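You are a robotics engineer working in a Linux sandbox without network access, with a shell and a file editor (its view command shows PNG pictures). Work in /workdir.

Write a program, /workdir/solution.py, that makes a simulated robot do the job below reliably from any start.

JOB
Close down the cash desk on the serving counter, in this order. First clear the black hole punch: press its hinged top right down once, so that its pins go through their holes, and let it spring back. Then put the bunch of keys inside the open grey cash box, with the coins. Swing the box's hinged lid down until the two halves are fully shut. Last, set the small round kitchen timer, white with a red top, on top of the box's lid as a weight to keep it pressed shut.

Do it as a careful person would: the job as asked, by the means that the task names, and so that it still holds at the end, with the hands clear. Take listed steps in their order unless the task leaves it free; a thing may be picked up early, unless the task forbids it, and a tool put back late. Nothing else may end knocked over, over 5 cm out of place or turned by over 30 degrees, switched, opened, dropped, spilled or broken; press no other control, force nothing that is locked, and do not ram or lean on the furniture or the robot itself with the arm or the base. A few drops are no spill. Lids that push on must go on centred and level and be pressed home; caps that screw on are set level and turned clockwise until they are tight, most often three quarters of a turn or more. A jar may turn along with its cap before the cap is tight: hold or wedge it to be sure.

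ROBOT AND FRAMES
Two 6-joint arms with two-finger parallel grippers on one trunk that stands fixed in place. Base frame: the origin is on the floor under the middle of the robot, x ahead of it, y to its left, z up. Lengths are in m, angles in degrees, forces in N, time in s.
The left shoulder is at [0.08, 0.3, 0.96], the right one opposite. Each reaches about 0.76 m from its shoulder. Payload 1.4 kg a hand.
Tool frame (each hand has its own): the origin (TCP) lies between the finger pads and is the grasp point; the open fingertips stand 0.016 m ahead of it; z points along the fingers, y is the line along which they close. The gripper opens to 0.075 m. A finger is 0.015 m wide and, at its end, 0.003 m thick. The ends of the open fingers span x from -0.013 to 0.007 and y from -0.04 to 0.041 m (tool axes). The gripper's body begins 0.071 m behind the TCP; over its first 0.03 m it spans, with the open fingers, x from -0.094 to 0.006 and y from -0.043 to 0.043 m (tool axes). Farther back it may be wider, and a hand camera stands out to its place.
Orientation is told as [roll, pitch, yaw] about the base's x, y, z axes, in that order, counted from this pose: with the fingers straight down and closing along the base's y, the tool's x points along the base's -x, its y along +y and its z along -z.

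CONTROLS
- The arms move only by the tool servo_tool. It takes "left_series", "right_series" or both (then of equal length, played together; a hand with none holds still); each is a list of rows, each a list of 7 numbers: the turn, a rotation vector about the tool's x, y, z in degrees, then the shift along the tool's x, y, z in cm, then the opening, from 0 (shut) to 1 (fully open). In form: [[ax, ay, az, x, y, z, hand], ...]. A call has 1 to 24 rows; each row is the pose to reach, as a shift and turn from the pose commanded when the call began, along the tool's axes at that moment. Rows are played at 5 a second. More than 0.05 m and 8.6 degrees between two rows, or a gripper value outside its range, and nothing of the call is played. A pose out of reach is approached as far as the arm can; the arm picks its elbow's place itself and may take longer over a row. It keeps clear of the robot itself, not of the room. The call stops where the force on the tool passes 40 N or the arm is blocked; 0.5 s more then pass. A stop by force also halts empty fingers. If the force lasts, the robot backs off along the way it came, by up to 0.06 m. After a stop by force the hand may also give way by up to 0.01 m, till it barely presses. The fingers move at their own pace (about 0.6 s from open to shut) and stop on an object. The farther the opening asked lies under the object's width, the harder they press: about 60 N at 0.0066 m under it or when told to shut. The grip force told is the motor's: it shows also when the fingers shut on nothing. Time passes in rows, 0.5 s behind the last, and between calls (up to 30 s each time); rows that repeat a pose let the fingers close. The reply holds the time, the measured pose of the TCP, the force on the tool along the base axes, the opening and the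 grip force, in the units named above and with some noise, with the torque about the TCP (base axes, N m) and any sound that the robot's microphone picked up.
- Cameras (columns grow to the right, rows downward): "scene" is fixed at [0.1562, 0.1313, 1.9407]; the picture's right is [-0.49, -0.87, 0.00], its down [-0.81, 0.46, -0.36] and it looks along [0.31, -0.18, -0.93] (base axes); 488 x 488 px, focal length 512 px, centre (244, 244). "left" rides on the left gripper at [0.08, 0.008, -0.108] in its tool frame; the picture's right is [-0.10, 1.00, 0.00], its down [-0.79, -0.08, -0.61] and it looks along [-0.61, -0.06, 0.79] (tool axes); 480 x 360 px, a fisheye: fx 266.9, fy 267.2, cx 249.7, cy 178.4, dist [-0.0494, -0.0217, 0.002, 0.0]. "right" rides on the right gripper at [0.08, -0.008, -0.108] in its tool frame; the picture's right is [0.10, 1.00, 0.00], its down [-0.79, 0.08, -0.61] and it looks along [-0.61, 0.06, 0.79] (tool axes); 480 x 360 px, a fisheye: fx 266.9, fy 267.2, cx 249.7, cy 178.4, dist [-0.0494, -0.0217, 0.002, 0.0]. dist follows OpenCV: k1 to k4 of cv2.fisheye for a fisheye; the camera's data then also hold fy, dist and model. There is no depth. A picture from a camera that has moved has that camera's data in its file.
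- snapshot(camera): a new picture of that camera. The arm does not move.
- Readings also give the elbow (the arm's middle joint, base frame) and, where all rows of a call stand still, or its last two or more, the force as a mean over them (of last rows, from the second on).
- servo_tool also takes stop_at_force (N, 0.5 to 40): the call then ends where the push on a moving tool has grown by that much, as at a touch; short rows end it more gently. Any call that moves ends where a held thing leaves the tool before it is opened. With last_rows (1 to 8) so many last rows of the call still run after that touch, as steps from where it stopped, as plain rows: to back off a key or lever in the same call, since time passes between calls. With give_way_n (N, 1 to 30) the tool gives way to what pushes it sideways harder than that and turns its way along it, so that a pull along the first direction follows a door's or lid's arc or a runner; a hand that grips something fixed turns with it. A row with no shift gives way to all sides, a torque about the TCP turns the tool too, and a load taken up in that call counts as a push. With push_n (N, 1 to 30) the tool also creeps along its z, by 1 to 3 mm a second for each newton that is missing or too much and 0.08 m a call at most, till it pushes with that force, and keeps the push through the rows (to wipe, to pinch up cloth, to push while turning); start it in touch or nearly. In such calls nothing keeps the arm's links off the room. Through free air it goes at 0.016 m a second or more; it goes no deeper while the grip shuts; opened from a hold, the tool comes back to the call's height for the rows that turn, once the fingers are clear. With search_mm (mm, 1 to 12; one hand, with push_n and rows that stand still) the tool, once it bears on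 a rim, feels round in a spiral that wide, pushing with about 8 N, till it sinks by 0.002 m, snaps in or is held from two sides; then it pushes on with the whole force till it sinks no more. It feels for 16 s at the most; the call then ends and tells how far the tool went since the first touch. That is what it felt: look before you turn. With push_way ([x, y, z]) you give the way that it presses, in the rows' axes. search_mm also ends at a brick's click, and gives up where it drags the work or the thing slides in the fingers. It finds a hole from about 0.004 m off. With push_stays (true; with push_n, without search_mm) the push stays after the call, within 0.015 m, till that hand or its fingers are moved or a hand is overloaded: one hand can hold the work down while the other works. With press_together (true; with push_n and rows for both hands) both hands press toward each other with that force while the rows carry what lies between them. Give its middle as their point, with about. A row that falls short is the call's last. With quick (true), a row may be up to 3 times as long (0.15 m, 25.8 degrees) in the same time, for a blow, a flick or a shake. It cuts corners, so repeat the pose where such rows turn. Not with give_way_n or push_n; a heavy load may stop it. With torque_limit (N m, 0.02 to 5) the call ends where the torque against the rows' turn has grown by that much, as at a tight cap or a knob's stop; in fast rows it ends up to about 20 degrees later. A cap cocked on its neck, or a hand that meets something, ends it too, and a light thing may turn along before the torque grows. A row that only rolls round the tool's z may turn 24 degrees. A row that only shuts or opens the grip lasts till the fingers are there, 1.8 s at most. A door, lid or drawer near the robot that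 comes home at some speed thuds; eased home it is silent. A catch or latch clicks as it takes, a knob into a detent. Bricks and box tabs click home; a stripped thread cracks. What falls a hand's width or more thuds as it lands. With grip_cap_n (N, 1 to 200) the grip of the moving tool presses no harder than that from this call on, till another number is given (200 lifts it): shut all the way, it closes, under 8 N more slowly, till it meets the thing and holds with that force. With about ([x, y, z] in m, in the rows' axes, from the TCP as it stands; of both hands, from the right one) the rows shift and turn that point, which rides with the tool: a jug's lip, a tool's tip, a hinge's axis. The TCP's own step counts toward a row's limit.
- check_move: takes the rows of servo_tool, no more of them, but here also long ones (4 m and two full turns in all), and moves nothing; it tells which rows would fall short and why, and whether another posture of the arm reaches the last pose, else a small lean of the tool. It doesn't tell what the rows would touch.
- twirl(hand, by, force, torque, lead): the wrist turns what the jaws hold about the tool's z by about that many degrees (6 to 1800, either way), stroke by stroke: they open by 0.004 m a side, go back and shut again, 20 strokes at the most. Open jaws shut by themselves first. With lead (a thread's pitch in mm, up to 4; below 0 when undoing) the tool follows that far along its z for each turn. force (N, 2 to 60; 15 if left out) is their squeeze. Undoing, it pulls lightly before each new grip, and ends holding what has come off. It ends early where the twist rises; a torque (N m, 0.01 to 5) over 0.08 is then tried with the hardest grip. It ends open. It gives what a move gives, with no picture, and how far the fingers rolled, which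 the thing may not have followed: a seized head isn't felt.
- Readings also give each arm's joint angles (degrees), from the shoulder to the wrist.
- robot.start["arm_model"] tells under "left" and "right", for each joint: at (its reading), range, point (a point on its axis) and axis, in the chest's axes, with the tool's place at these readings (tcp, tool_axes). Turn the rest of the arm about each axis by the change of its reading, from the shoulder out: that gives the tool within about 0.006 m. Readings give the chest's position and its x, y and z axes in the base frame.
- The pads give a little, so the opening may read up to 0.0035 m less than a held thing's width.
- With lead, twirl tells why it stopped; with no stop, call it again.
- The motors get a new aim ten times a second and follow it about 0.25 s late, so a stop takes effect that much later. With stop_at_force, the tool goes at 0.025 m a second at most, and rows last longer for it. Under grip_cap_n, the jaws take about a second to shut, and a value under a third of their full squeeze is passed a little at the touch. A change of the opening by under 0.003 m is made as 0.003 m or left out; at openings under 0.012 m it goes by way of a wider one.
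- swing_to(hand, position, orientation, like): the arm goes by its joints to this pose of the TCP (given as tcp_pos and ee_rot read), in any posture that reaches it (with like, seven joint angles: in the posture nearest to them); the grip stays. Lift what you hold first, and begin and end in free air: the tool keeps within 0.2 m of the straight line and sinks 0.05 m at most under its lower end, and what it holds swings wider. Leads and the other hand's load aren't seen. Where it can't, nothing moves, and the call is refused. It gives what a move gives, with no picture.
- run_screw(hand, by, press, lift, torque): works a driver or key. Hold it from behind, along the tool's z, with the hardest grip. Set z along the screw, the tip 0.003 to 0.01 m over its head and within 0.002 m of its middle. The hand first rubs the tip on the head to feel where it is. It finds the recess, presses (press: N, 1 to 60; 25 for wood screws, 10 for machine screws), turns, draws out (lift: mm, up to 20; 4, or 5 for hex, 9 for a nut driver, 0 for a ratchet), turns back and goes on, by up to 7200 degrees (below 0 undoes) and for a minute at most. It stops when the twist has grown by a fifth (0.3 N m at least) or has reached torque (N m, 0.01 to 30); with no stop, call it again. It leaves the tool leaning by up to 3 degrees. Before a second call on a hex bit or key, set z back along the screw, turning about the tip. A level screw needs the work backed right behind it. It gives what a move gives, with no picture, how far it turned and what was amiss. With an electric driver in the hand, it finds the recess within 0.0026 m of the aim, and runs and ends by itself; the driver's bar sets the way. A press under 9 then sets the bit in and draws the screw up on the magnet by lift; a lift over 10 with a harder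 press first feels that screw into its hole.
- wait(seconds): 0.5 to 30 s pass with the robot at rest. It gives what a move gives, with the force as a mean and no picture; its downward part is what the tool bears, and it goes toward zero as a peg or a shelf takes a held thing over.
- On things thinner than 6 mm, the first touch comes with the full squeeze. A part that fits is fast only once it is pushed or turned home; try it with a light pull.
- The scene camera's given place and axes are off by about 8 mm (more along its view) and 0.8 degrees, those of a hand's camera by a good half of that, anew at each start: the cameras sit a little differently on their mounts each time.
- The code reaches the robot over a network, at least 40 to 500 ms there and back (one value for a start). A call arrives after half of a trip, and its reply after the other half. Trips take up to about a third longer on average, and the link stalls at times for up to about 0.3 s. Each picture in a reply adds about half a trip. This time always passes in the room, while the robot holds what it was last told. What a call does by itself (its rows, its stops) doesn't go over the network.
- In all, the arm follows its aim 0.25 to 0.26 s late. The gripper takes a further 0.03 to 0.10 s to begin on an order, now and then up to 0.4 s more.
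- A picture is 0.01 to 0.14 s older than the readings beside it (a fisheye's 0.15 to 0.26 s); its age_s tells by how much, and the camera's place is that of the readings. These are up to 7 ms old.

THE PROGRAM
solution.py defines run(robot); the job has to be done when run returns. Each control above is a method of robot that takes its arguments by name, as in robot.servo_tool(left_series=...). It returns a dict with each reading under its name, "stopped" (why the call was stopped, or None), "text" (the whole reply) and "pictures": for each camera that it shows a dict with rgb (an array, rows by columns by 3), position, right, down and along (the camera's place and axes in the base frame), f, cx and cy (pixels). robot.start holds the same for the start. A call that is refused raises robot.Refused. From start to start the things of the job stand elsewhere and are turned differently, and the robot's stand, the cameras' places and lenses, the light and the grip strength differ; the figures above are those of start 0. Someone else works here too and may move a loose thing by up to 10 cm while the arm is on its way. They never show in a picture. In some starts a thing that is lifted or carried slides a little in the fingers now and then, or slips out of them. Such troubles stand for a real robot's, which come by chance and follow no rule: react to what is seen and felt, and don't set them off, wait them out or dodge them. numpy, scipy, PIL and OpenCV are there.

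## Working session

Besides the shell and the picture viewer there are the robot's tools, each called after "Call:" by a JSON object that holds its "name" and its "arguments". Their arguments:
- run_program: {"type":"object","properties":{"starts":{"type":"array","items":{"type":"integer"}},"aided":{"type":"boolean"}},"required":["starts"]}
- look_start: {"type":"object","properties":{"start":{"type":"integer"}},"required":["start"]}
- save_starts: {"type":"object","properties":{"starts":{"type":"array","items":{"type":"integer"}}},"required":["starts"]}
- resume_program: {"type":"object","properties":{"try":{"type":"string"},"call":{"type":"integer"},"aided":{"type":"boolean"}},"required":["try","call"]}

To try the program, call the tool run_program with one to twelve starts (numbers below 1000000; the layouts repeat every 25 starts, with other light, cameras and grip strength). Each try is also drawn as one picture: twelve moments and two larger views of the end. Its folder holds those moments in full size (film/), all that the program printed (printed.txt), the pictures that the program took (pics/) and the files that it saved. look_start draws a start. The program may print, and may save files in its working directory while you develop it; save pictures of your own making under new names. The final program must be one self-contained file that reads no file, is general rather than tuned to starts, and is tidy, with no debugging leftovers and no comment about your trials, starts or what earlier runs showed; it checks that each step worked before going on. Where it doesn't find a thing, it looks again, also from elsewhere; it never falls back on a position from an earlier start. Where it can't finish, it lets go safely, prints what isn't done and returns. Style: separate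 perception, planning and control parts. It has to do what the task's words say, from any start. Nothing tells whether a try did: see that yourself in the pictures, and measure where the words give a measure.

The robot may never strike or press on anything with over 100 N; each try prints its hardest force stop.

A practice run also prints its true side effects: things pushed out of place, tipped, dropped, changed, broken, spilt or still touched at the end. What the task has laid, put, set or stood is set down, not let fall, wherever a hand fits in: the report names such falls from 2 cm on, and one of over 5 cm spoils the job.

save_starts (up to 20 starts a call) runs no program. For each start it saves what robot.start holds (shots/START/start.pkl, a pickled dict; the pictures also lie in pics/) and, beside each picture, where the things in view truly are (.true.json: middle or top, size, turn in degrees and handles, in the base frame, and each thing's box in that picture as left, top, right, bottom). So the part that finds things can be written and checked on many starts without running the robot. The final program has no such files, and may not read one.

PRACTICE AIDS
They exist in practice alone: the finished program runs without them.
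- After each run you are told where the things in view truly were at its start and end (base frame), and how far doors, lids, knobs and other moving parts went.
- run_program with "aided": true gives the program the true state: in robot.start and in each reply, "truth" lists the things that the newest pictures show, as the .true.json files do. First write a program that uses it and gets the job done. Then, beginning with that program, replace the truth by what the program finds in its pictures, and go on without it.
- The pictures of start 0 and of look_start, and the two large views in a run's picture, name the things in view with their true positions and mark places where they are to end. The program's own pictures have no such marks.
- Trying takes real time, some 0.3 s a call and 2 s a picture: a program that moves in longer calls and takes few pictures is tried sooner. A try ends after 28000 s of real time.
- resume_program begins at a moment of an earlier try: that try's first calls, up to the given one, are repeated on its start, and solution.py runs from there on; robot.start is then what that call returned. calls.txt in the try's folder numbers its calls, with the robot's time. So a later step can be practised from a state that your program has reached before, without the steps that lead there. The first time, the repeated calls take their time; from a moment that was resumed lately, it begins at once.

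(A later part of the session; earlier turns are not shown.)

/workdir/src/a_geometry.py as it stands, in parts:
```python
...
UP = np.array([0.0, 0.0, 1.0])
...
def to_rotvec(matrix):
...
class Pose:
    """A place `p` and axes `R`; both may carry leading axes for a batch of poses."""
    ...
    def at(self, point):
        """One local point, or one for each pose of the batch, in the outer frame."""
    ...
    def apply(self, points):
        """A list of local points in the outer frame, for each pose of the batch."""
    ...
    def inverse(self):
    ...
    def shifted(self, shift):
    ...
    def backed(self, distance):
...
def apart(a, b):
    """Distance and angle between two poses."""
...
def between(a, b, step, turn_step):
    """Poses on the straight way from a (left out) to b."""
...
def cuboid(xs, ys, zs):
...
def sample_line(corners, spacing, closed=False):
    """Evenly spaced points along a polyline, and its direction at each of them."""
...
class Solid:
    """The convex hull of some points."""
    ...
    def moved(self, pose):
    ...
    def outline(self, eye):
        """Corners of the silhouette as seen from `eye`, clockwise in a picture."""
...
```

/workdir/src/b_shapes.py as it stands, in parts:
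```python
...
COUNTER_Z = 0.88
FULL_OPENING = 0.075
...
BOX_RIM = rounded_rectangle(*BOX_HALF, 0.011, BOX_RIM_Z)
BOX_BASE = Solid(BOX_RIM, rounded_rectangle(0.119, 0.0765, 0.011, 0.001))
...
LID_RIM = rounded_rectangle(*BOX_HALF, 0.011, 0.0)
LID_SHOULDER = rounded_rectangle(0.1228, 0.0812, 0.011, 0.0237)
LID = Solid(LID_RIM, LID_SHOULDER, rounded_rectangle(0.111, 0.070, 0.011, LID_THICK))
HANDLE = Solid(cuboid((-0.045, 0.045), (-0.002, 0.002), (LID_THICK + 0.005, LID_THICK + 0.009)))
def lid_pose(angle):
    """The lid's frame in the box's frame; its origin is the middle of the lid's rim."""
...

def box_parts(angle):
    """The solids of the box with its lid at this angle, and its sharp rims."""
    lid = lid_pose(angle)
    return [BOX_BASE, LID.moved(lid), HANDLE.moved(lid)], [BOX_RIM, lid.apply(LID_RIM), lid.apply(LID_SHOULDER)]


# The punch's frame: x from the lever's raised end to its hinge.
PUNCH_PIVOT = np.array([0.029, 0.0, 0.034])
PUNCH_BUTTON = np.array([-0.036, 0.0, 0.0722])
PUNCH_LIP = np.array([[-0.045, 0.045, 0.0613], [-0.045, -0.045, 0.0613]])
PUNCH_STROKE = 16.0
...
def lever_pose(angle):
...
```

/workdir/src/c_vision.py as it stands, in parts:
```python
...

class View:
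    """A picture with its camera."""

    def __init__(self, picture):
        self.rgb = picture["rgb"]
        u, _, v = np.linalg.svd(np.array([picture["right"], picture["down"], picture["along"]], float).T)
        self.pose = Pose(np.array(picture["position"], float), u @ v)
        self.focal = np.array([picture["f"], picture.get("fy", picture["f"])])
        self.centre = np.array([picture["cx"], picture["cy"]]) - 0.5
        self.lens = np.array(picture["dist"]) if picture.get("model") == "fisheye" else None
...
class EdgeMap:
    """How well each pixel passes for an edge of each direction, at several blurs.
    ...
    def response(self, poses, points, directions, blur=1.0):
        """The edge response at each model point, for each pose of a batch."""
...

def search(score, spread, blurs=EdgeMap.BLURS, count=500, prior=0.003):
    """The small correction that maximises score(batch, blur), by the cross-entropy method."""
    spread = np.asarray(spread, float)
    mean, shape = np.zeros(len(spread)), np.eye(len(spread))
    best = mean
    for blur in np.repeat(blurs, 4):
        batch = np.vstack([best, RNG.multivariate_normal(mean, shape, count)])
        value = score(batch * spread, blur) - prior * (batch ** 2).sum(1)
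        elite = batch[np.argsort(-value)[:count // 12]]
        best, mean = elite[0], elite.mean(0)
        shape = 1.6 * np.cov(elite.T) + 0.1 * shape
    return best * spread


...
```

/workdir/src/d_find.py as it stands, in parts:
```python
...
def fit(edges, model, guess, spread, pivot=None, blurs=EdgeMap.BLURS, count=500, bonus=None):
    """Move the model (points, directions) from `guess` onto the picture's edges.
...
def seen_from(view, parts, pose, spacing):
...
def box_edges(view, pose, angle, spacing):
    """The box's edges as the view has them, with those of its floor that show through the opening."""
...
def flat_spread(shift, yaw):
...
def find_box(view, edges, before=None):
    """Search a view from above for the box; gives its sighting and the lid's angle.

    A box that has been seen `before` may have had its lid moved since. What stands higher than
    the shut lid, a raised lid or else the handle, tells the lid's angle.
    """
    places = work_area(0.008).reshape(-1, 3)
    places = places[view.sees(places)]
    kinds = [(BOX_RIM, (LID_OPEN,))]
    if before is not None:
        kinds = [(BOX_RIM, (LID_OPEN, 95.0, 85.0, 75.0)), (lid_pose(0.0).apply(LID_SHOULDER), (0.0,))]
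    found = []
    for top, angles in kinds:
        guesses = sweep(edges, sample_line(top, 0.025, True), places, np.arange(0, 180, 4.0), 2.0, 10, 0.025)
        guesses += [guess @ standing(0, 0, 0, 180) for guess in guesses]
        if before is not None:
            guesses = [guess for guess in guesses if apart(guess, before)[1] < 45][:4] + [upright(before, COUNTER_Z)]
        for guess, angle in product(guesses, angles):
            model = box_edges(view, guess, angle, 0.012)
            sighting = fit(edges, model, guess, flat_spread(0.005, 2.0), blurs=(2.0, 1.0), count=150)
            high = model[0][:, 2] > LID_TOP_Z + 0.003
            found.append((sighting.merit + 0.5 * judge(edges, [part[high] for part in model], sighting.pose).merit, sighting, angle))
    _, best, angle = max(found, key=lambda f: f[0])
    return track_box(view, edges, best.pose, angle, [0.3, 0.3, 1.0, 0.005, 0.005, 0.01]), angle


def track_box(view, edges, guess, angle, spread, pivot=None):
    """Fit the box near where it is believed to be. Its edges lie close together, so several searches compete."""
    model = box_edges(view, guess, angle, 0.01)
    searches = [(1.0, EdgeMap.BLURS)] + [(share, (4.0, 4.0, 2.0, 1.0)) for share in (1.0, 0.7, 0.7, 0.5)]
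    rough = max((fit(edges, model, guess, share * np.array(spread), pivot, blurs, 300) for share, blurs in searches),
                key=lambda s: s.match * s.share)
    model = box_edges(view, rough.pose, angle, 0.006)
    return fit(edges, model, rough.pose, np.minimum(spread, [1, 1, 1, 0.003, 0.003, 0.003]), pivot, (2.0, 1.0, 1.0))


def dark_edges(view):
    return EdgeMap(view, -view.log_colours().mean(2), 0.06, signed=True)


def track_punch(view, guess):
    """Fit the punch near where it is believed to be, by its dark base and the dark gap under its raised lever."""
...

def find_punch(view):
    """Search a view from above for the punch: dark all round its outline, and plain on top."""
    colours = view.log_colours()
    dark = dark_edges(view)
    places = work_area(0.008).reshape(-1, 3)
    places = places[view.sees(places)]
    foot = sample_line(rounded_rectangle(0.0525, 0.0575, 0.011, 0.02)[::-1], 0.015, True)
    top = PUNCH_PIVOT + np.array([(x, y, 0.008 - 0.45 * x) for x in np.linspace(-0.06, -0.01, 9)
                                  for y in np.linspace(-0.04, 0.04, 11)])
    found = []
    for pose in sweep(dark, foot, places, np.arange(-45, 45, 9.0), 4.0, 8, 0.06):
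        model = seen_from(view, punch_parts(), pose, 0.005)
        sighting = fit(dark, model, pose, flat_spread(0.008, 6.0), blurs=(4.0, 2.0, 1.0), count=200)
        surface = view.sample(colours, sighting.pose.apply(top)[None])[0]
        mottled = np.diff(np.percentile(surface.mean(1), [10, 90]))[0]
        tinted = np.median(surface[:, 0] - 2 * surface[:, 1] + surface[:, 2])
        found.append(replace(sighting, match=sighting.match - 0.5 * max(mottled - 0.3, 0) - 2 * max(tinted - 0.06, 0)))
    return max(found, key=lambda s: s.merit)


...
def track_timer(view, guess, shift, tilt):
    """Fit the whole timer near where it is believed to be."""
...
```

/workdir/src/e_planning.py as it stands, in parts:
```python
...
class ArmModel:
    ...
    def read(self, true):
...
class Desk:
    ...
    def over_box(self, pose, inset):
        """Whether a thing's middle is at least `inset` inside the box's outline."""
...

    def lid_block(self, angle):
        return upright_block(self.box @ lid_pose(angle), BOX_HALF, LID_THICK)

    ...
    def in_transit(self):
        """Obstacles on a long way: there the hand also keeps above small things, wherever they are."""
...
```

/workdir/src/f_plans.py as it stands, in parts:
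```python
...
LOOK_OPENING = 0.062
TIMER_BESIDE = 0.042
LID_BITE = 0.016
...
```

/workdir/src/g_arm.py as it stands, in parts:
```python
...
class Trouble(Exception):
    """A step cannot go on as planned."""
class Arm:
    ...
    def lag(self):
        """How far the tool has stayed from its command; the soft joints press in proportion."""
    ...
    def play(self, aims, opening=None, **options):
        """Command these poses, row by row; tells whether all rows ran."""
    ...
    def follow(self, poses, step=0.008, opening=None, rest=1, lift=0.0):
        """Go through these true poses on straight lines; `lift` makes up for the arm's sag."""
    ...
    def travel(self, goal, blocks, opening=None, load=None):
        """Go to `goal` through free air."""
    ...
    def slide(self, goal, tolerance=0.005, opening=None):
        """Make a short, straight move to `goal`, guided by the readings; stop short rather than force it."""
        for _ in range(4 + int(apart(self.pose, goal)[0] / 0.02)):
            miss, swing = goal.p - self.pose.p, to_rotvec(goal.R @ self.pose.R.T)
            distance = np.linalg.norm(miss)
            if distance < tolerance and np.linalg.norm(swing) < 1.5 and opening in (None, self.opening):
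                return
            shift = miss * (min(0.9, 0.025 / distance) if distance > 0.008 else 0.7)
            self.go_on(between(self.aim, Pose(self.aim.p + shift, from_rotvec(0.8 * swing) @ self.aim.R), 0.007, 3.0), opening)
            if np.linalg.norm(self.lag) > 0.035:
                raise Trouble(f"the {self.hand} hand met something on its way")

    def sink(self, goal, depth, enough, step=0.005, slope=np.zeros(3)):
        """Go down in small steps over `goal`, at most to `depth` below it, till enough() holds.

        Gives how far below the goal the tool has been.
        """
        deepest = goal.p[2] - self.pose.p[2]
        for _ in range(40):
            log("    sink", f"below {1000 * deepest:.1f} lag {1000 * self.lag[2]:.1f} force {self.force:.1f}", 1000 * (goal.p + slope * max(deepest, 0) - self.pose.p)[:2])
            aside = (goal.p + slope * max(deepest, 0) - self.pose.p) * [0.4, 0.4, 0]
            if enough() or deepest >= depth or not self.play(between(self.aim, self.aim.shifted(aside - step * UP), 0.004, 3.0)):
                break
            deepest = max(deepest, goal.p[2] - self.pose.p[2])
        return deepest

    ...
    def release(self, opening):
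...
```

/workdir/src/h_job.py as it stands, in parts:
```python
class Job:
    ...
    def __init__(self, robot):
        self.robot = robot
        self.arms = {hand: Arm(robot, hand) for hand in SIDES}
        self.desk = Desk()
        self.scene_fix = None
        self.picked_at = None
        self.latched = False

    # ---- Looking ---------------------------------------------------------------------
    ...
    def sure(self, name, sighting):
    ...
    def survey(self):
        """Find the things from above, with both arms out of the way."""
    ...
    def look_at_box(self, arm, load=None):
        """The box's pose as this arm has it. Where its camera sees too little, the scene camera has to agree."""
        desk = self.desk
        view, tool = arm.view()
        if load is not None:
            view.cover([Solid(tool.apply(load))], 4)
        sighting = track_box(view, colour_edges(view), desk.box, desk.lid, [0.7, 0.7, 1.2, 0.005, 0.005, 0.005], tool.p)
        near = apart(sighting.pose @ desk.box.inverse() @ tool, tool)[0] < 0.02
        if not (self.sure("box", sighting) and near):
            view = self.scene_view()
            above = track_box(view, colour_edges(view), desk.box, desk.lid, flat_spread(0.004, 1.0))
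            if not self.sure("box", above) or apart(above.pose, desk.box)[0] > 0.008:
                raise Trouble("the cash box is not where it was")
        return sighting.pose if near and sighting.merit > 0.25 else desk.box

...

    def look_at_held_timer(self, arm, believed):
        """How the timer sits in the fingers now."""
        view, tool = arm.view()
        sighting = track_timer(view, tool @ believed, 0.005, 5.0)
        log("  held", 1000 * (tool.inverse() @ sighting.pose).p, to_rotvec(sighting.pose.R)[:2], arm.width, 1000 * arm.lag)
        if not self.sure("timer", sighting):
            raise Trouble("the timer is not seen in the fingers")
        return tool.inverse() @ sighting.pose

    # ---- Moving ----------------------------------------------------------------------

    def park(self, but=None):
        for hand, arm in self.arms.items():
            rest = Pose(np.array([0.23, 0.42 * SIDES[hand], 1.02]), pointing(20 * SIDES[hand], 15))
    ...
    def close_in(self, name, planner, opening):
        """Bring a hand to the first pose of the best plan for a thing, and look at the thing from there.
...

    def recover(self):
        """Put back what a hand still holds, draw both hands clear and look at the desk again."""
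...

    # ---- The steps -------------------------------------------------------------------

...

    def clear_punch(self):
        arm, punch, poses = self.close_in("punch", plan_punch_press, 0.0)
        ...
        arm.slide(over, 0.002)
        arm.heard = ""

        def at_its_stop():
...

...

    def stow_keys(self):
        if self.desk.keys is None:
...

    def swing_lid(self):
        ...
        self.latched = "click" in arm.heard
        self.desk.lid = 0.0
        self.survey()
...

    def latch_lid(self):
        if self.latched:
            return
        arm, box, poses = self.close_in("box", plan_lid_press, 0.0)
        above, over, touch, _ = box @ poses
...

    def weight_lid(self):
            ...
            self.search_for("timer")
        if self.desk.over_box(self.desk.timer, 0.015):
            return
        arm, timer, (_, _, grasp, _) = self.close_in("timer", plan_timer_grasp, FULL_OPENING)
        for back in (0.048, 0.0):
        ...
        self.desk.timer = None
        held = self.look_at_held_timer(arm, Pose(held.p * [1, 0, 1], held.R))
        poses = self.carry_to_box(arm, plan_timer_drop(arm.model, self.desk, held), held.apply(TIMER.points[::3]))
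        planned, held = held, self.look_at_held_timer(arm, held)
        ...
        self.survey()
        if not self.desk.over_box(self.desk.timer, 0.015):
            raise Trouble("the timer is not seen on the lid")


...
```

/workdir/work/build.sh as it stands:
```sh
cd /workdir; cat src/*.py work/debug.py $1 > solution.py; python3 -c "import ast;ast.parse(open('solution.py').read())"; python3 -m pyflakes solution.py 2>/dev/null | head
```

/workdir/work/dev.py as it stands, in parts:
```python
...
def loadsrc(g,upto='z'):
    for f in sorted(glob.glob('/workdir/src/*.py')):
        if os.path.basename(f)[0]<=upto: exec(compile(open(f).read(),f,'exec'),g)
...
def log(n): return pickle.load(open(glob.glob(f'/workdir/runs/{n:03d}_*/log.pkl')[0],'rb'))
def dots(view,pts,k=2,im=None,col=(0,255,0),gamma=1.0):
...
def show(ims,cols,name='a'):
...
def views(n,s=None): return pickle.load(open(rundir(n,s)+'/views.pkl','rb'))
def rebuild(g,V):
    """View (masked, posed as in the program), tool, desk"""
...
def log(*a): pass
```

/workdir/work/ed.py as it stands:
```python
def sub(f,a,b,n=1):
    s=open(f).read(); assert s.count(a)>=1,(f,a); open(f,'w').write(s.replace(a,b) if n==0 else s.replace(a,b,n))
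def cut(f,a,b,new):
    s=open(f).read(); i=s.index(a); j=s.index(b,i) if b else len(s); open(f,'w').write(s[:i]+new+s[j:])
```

```bash
cd /workdir/work && cat > e1.py <<'E'
from ed import *
S='/workdir/src/'
sub(S+'b_shapes.py','''def box_parts(angle):
    """The solids of the box with its lid at this angle, and its sharp rims."""
    lid = lid_pose(angle)
    return [BOX_BASE, LID.moved(lid), HANDLE.moved(lid)], [BOX_RIM, lid.apply(LID_RIM), lid.apply(LID_SHOULDER)]
''','''def box_parts(angle):
    """The solids of the box with its lid at this angle, and its sharp rims."""
    lid = lid_pose(angle)
    return [BOX_BASE, LID.moved(lid), HANDLE.moved(lid)], [BOX_RIM, lid.apply(LID_RIM), lid.apply(LID_SHOULDER)]


SHUT_BOX = [Solid(BOX_BASE.points, lid_pose(0.0).apply(LID.points)), HANDLE.moved(lid_pose(0.0))], []
''')
cut(S+'d_find.py','def track_box(','def dark_edges','''def track_box(view, edges, guess, angle, spread, pivot):
    """Fit the box near where it is believed to be.

    Its edges lie close together, so several searches compete, and a shut box is first found by its outline.
    """
    def worth(sighting):
        change = sighting.pose @ guess.inverse()
        return sighting.match * sighting.share - PRIOR * np.sum(((change.at(pivot) - pivot) / spread[3]) ** 2
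                                                                + (to_rotvec(change.R) / spread[2]) ** 2)

    model = box_edges(view, guess, angle, 0.01) if angle else seen_from(view, SHUT_BOX, guess, 0.01)
    searches = [(1.0, EdgeMap.BLURS)] + [(share, (4.0, 4.0, 2.0, 1.0)) for share in (1.0, 0.7, 0.7, 0.5)]
    rough = max((fit(edges, model, guess, share * np.array(spread), pivot, blurs, 300) for share, blurs in searches), key=worth)
    model = box_edges(view, rough.pose, angle, 0.006)
    return fit(edges, model, rough.pose, np.minimum(spread, [1, 1, 1, 0.003, 0.003, 0.003]), pivot, (2.0, 1.0, 1.0))


''')
sub(S+'d_find.py','[0.3, 0.3, 1.0, 0.005, 0.005, 0.01]), angle','[0.3, 0.3, 1.0, 0.005, 0.005, 0.01], best.pose.p), angle')
sub(S+'c_vision.py','def search(score, spread, blurs=EdgeMap.BLURS, count=500, prior=0.003):','def search(score, spread, blurs, count):')
sub(S+'c_vision.py','- prior * (batch','- PRIOR * (batch')
sub(S+'c_vision.py','''class View:
''','''# What a fit's match has to gain for a correction as large as the expected one.
PRIOR = 0.003


class View:
''')
sub(S+'d_find.py','def find_punch(view):','''def lever_is_up(view, punch):
    """Whether the lever's lip shows where it rests, rather than anywhere down its stroke."""
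    edges, lip = dark_edges(view), sample_line(PUNCH_LIP, 0.003)
    angles = np.arange(-2.0, PUNCH_STROKE + 1)
    return angles[edges.response(punch @ lever_pose(angles), *lip, 2.0).mean(1).argmax()] < PUNCH_STROKE / 4


def find_punch(view):''')
sub(S+'f_plans.py','TIMER_BESIDE = 0.042','TIMER_BESIDE = 0.043')
sub(S+'g_arm.py','''            if np.linalg.norm(self.lag) > 0.035:
''','''            if np.linalg.norm(self.lag[:2]) > 0.03 or not -0.06 < self.lag[2] < 0.035:
''')
sub(S+'g_arm.py','''    def sink(self''','''    def back_off(self, distance):
        """Draw the fingers back the way they point, as far as the arm can."""
        self.play(between(self.aim, self.aim.backed(distance).shifted(0.006 * UP), 0.008, 3.0))

    def sink(self''')
H=S+'h_job.py'
sub(H,"flat_spread(0.004, 1.0))","flat_spread(0.004, 1.0), desk.box.p)")
sub(H,'''        self.latched = False
''','''        self.punched = False
''')
cut(H,'    def look_at_held_timer','    # ---- Moving','''    def look_at_held_timer(self, arm, believed):
        """How the timer sits in the fingers now; it may have slid down."""
        view, tool = arm.view()
        sighting = max((track_timer(view, (tool @ believed).shifted(-slid * UP), 0.005, 5.0) for slid in (0.0, 0.009, 0.018)),
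                       key=lambda s: s.merit)
        log("  held", 1000 * (tool.inverse() @ sighting.pose).p, to_rotvec(sighting.pose.R)[:2], arm.width, 1000 * arm.lag)
        if not self.sure("timer", sighting):
            raise Trouble("the timer is not seen in the fingers")
        return tool.inverse() @ sighting.pose

''')
cut(H,'    def recover(self):','    # ---- The steps','''    def put_back(self, arm):
        """Set the held thing down where it was taken or, with no way there, on what lies below."""
        with suppress(Trouble):
            arm.travel(self.picked_at.shifted(0.04 * UP), self.desk.in_transit(), load=cuboid((-0.03, 0.03), (-0.03, 0.03), (0.03,)))
            arm.slide(self.picked_at.shifted(0.025 * UP))
        arm.sink(arm.pose, arm.pose.p[2] - COUNTER_Z, lambda: arm.lag[2] > 0.01, 0.007)
        arm.release(min(arm.width + 0.013, FULL_OPENING))
        arm.back_off(0.04)

    def recover(self):
        """Put back what a hand still holds, draw both hands clear and look at the desk again."""
        for arm in self.arms.values():
            if arm.holding:
                self.put_back(arm)
            elif arm.pose.p[0] > 0.33 and arm.pose.p[2] < COUNTER_Z + 0.06:
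                arm.back_off(0.04)
        self.survey()

''')
cut(H,'    def clear_punch(self):','    def stow_keys','''    def press_punch(self, arm, above, over, touch, pressed):
        def at_its_stop():
            return "thud" in arm.heard and touch.p[2] - arm.pose.p[2] > 0.014

        arm.slide(over, 0.002)
        arm.heard = ""
        stroke = pressed.p - touch.p
        depth = arm.sink(touch, 0.029, lambda: at_its_stop() or arm.force > 35, 0.009, stroke / -stroke[2])
        self.punched = at_its_stop() or depth > 0.026
        if at_its_stop() and arm.force < 28:
            arm.play([arm.aim.shifted(-0.006 * UP)] * 2)
        arm.follow([over, above])

    def clear_punch(self):
        arm, punch, poses = self.close_in("punch", plan_punch_press, 0.0)
        if not self.punched:
            self.press_punch(arm, *(punch @ poses))
        if not self.punched:
            raise Trouble("the punch's top has not gone right down")
        view, _ = arm.view()
        if not lever_is_up(view, track_punch(view, punch).pose):
            raise Trouble("the punch's top has not sprung back")

''')
cut(H,'''        arm.heard = ""
        for i, pose in enumerate(poses[1:]):''','        self.desk.lid = 0.0','''        for listener in self.arms.values():
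            listener.heard = ""
        arm.slide(poses[1], 0.003)
        try:
            for i, pose in enumerate(poses[2:-1]):
                arm.slide(pose, 0.003 if i == len(poses.p) - 5 else 0.007)
                log("   lid", i, 1000 * (arm.pose.p - pose.p), 1000 * arm.lag, arm.force, arm.heard)
        finally:
            arm.back_off(0.03)
''')
sub(H,'''        if self.latched:
            return
''','''        if any("click" in arm.heard for arm in self.arms.values()):
            return
''')
sub(H,'''        arm.heard = ""
        depth = arm.sink(touch, 0.02, lambda: "click" in arm.heard or arm.force > 30, 0.008)''','''        depth = arm.sink(touch, 0.02, lambda: "click" in arm.heard or arm.force > 30 or arm.lag[2] > 0.085, 0.008)''')
sub(H,'''        if self.desk.over_box(self.desk.timer, 0.015):
            return
''','''        if self.desk.timer_on_lid():
            return
''')
sub(H,'''        if not self.desk.over_box(self.desk.timer, 0.015):
            raise Trouble("the timer is not seen on the lid")''','''        if not self.desk.timer_on_lid():
            raise Trouble("the timer is not seen standing on the lid")''')
sub(H,'''        held = self.look_at_held_timer(arm, Pose(held.p * [1, 0, 1], held.R))
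''','''        taken, held = held, self.look_at_held_timer(arm, Pose(held.p * [1, 0, 1], held.R))
        if apart(taken, held)[0] > 0.013:
            raise Trouble("the timer has slid in the fingers")
''')
sub(S+'e_planning.py','''    def lid_block(self''','''    def timer_on_lid(self):
        """Whether the timer stands on the shut lid, and not on its handle."""
        return self.lid == 0.0 and self.over_box(self.timer, 0.015) and abs(self.box.inverse().at(self.timer.p)[1]) > 0.03

    def lid_block(self''')
E
python3 e1.py && cd .. && sh work/build.sh && grep -n "track_box\|search(" work/*.py src/*.py | grep -v "^work/t_box\|re.search" | cut -c1-160; cd work; cat > t_k.py <<'E'
from dev import *
import re
loadsrc(globals())
np.set_printoptions(precision=2, suppress=True, linewidth=200)
ims=[]
for n in (14,16,17):
  for d in sorted(glob.glob(f'/workdir/runs/{n:03d}_*')):
    s=int(d.split('start')[1]); L=open(d+'/log.txt').read(); VV={V['n']:V for V in views(n,s)}
    for m in re.finditer(r'plan punch.*\n\[(\d+)\]   see punch',L):
      v,t,dk=rebuild(globals(),VV[int(m[1])]); p=track_punch(v,dk.punch).pose
      angles = np.arange(-2.0, PUNCH_STROKE + 1)
      r=dark_edges(v).response(p @ lever_pose(angles), *sample_line(PUNCH_LIP, 0.003), 2.0).mean(1)
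      print(n,s,lever_is_up(v,p),r)
      if len(ims)<3: ims.append(dots(v,(p@lever_pose(np.array([0,8,16.]))).apply(sample_line(PUNCH_LIP, 0.003)[0]),1))
show(ims,3)
E
OMP_NUM_THREADS=1 python3 t_k.py
```

```text
work/cal_box.py:14:    x=search(lambda x,b:E.response(poses(x),P,D,b).mean(1),spread,blurs,prior=0.003)
work/cal_fing.py:21:    I['x']=search(lambda x,b:E.response(I['pose'](x),P,D,b).mean(1),I['spread'],prior=.003)
work/cal_keys2.py:20:    q=q0+search(sc,sp,(1,1,1),120,.0005)
work/cal_punch.py:23:    I['x']=I['x']+search(lambda x,b:E.response(I['pose'](x+I['x']),P,D,b).mean(1),I['spread'],prior=.01)
work/cal_timer.py:21:    I['x']=I['x']+search(lambda x,b:E.response(I['pose'](x+I['x']),P,D,b).mean(1),I['spread'],prior=.01)
work/e1.py:15:cut(S+'d_find.py','def track_box(','def dark_edges','''def track_box(view, edges, guess, angle, spread, pivot):
work/e1.py:34:sub(S+'c_vision.py','def search(score, spread, blurs=EdgeMap.BLURS, count=500, prior=0.003):','def search(score, spread, blurs, count):')
work/keep_014.py:400:def search(score, spread, blurs=EdgeMap.BLURS, count=500, prior=0.003):
work/keep_014.py:450:    return judge(edges, model, nudged(search(score, spread, blurs, count)))
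work/keep_014.py:519:def track_box(view, edges, guess, angle, spread, pivot=None, starts=1):
work/keep_014.py:1313:                seen = track_box(view, colour_edges(view), box, desk.lid, spread, tool.p, starts=3)
work/keep_014.py:1339:        sighting = track_box(view, colour_edges(view), desk.box, desk.lid, [0.7, 0.7, 1.2, 0.005, 0.005, 0.005], tool.p, starts=2)
work/keep_014.py:1343:            above = track_box(view, colour_edges(view), desk.box, desk.lid, flat_spread(0.004, 1.0))
work/t_back.py:7:    s=track_box(v,E,d.box,105,[2.5]*3+[.012]*3,t.p,3)
work/t_cal.py:12:            ss=[track_box(v,E,box,105,[2.5]*3+[.012]*3,t.p,starts=3) for _ in range(3)]
work/t_punch.py:9:    v,t,d=rebuild(globals(),V); s=track_box(v,colour_edges(v),d.box,105,[2.5]*3+[.012]*3,t.p,3); print(s.pose.p,s.match)
src/c_vision.py:114:def search(score, spread, blurs, count):
src/d_find.py:31:    return judge(edges, model, nudged(search(score, spread, blurs, count)))
src/d_find.py:105:    return track_box(view, edges, best.pose, angle, [0.3, 0.3, 1.0, 0.005, 0.005, 0.01], best.pose.p), angle
src/d_find.py:108:def track_box(view, edges, guess, angle, spread, pivot):
src/h_job.py:101:                seen = track_box(view, colour_edges(view), box, desk.lid, [2.5] * 3 + [0.012] * 3, tool.p)
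src/h_job.py:125:        sighting = track_box(view, colour_edges(view), desk.box, desk.lid, [0.7, 0.7, 1.2, 0.005, 0.005, 0.005], tool.p)
src/h_job.py:129:            above = track_box(view, colour_edges(view), desk.box, desk.lid, flat_spread(0.004, 1.0), desk.box.p)
14 0 True [0.36 0.47 0.57 0.49 0.29 0.12 0.04 0.01 0.01 0.   0.   0.   0.   0.01 0.02 0.05 0.13 0.25 0.4 ]
14 14 True [0.39 0.49 0.59 0.52 0.32 0.14 0.05 0.02 0.01 0.   0.   0.   0.   0.01 0.02 0.06 0.14 0.25 0.39]
14 16 True [0.36 0.47 0.59 0.51 0.29 0.11 0.03 0.01 0.   0.   0.   0.   0.   0.   0.   0.01 0.03 0.09 0.19]
14 2 True [0.23 0.37 0.48 0.37 0.18 0.05 0.01 0.   0.   0.   0.   0.   0.   0.   0.   0.   0.   0.   0.01]
14 3 True [0.3  0.43 0.53 0.44 0.24 0.09 0.03 0.01 0.   0.   0.   0.   0.   0.01 0.02 0.06 0.13 0.25 0.39]
14 9 True [0.26 0.38 0.5  0.43 0.24 0.09 0.02 0.01 0.01 0.02 0.03 0.03 0.03 0.02 0.01 0.01 0.   0.   0.01]
16 14 True [0.39 0.48 0.59 0.52 0.32 0.14 0.04 0.01 0.   0.   0.   0.   0.   0.   0.01 0.04 0.1  0.21 0.34]
16 15 True [0.32 0.47 0.58 0.46 0.24 0.08 0.02 0.   0.   0.   0.   0.   0.   0.   0.   0.02 0.05 0.12 0.22]
16 2 True [0.26 0.4  0.52 0.42 0.21 0.07 0.01 0.   0.   0.   0.   0.   0.   0.   0.   0.   0.   0.   0.01]
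16 22 True [0.18 0.32 0.45 0.36 0.17 0.05 0.01 0.   0.   0.   0.   0.01 0.   0.   0.   0.   0.   0.   0.01]
16 4 True [0.39 0.48 0.59 0.52 0.33 0.15 0.05 0.02 0.01 0.01 0.   0.   0.   0.01 0.02 0.06 0.13 0.25 0.38]
16 6 True [0.3  0.43 0.55 0.47 0.26 0.09 0.02 0.   0.   0.   0.   0.   0.   0.   0.   0.   0.01 0.03 0.08]
16 8 True [0.28 0.41 0.53 0.43 0.22 0.07 0.02 0.   0.   0.   0.   0.   0.   0.   0.   0.   0.01 0.03 0.08]
16 9 True [0.26 0.36 0.48 0.41 0.22 0.08 0.02 0.   0.   0.01 0.01 0.01 0.01 0.01 0.01 0.   0.   0.   0.01]
17 1 True [0.38 0.49 0.59 0.51 0.31 0.14 0.04 0.01 0.   0.   0.01 0.02 0.05 0.13 0.23 0.36 0.47 0.52 0.5 ]
17 10 True [0.36 0.47 0.6  0.54 0.34 0.15 0.05 0.01 0.   0.   0.   0.   0.   0.01 0.03 0.09 0.19 0.32 0.47]
17 14 True [0.4  0.49 0.6  0.52 0.32 0.14 0.05 0.02 0.01 0.   0.   0.   0.   0.   0.01 0.04 0.09 0.19 0.32]
17 15 True [0.32 0.46 0.58 0.47 0.25 0.09 0.03 0.01 0.01 0.01 0.   0.   0.   0.   0.   0.01 0.04 0.11 0.21]
17 19 True [0.35 0.46 0.56 0.49 0.28 0.11 0.03 0.01 0.   0.   0.   0.   0.   0.   0.01 0.04 0.1  0.2  0.35]
17 2 True [0.24 0.37 0.49 0.4  0.2  0.06 0.01 0.   0.   0.   0.   0.   0.   0.   0.   0.   0.   0.   0.01]
17 22 True [0.23 0.38 0.52 0.42 0.2  0.06 0.01 0.   0.   0.   0.   0.   0.01 0.01 0.   0.   0.   0.   0.01]
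17 4 True [0.39 0.48 0.57 0.49 0.3  0.13 0.05 0.02 0.01 0.01 0.   0.   0.   0.01 0.02 0.06 0.13 0.24 0.37]
```

```bash
cd /workdir/work && python3 - <<'E'
from ed import *
cut('/workdir/src/d_find.py','def lever_is_up','def find_punch','''def lever_is_up(view, punch):
    """Whether the lever's lip shows at the height where it rests."""
    rests = punch @ lever_pose(np.arange(-2.0, 3.0))
    return dark_edges(view).response(rests, *sample_line(PUNCH_LIP, 0.003), 2.0).mean(1).max() > 0.2


''')
E
cd .. && sh work/build.sh; cd work; cat t_scene.py | head -30; (OMP_NUM_THREADS=1 timeout 560 python3 t_scene.py 2>&1 | tail -12)
```

```text
from t_plan import *
# scene finders on saved starts, arms masked at their start poses
for s in map(int,sys.argv[1:]):
    S=start(s); v=View(S['pictures']['scene']); D=desk_of(s)
    for h in SIDES:
        R=Rotation.from_euler('xyz',S[h+'_ee_rot'],degrees=True).as_matrix()@FINGERS_DOWN; P=Pose(np.array(S[h+'_tcp_pos']),R)
        v.cover([x.moved(P) for x in hand_solids(.075)],3); v.cover_balls(*A[h].balls(P))
    t=time.time(); E=colour_edges(v); b,_=find_box(v,E); fix=D.box@b.pose.inverse(); v.pose=fix@v.pose
    kin=find_keys(v,E,.884)
    v.cover([p.moved(D.box) for p in box_parts(105)[0]],1)
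    o=f'{s:2d} box {b.merit:.2f} {1000*np.linalg.norm(b.pose.p-D.box.p):.0f} {(b.pose.yaw-D.box.yaw+180)%360-180:.0f}'
    for n,k in (('punch',find_punch(v)),('timer',find_timer(v,.88)),('keys',find_keys(v,E,.88)),('keys',kin)):
        T=getattr(D,n); o+=f' | {n} {k.merit:.2f} '+('?' if T is None else f'{1000*np.linalg.norm(k.pose.p-T.p):.0f}')
    print(o,D.over_box(kin.pose,0),f'{time.time()-t:.1f}s',flush=True)
```

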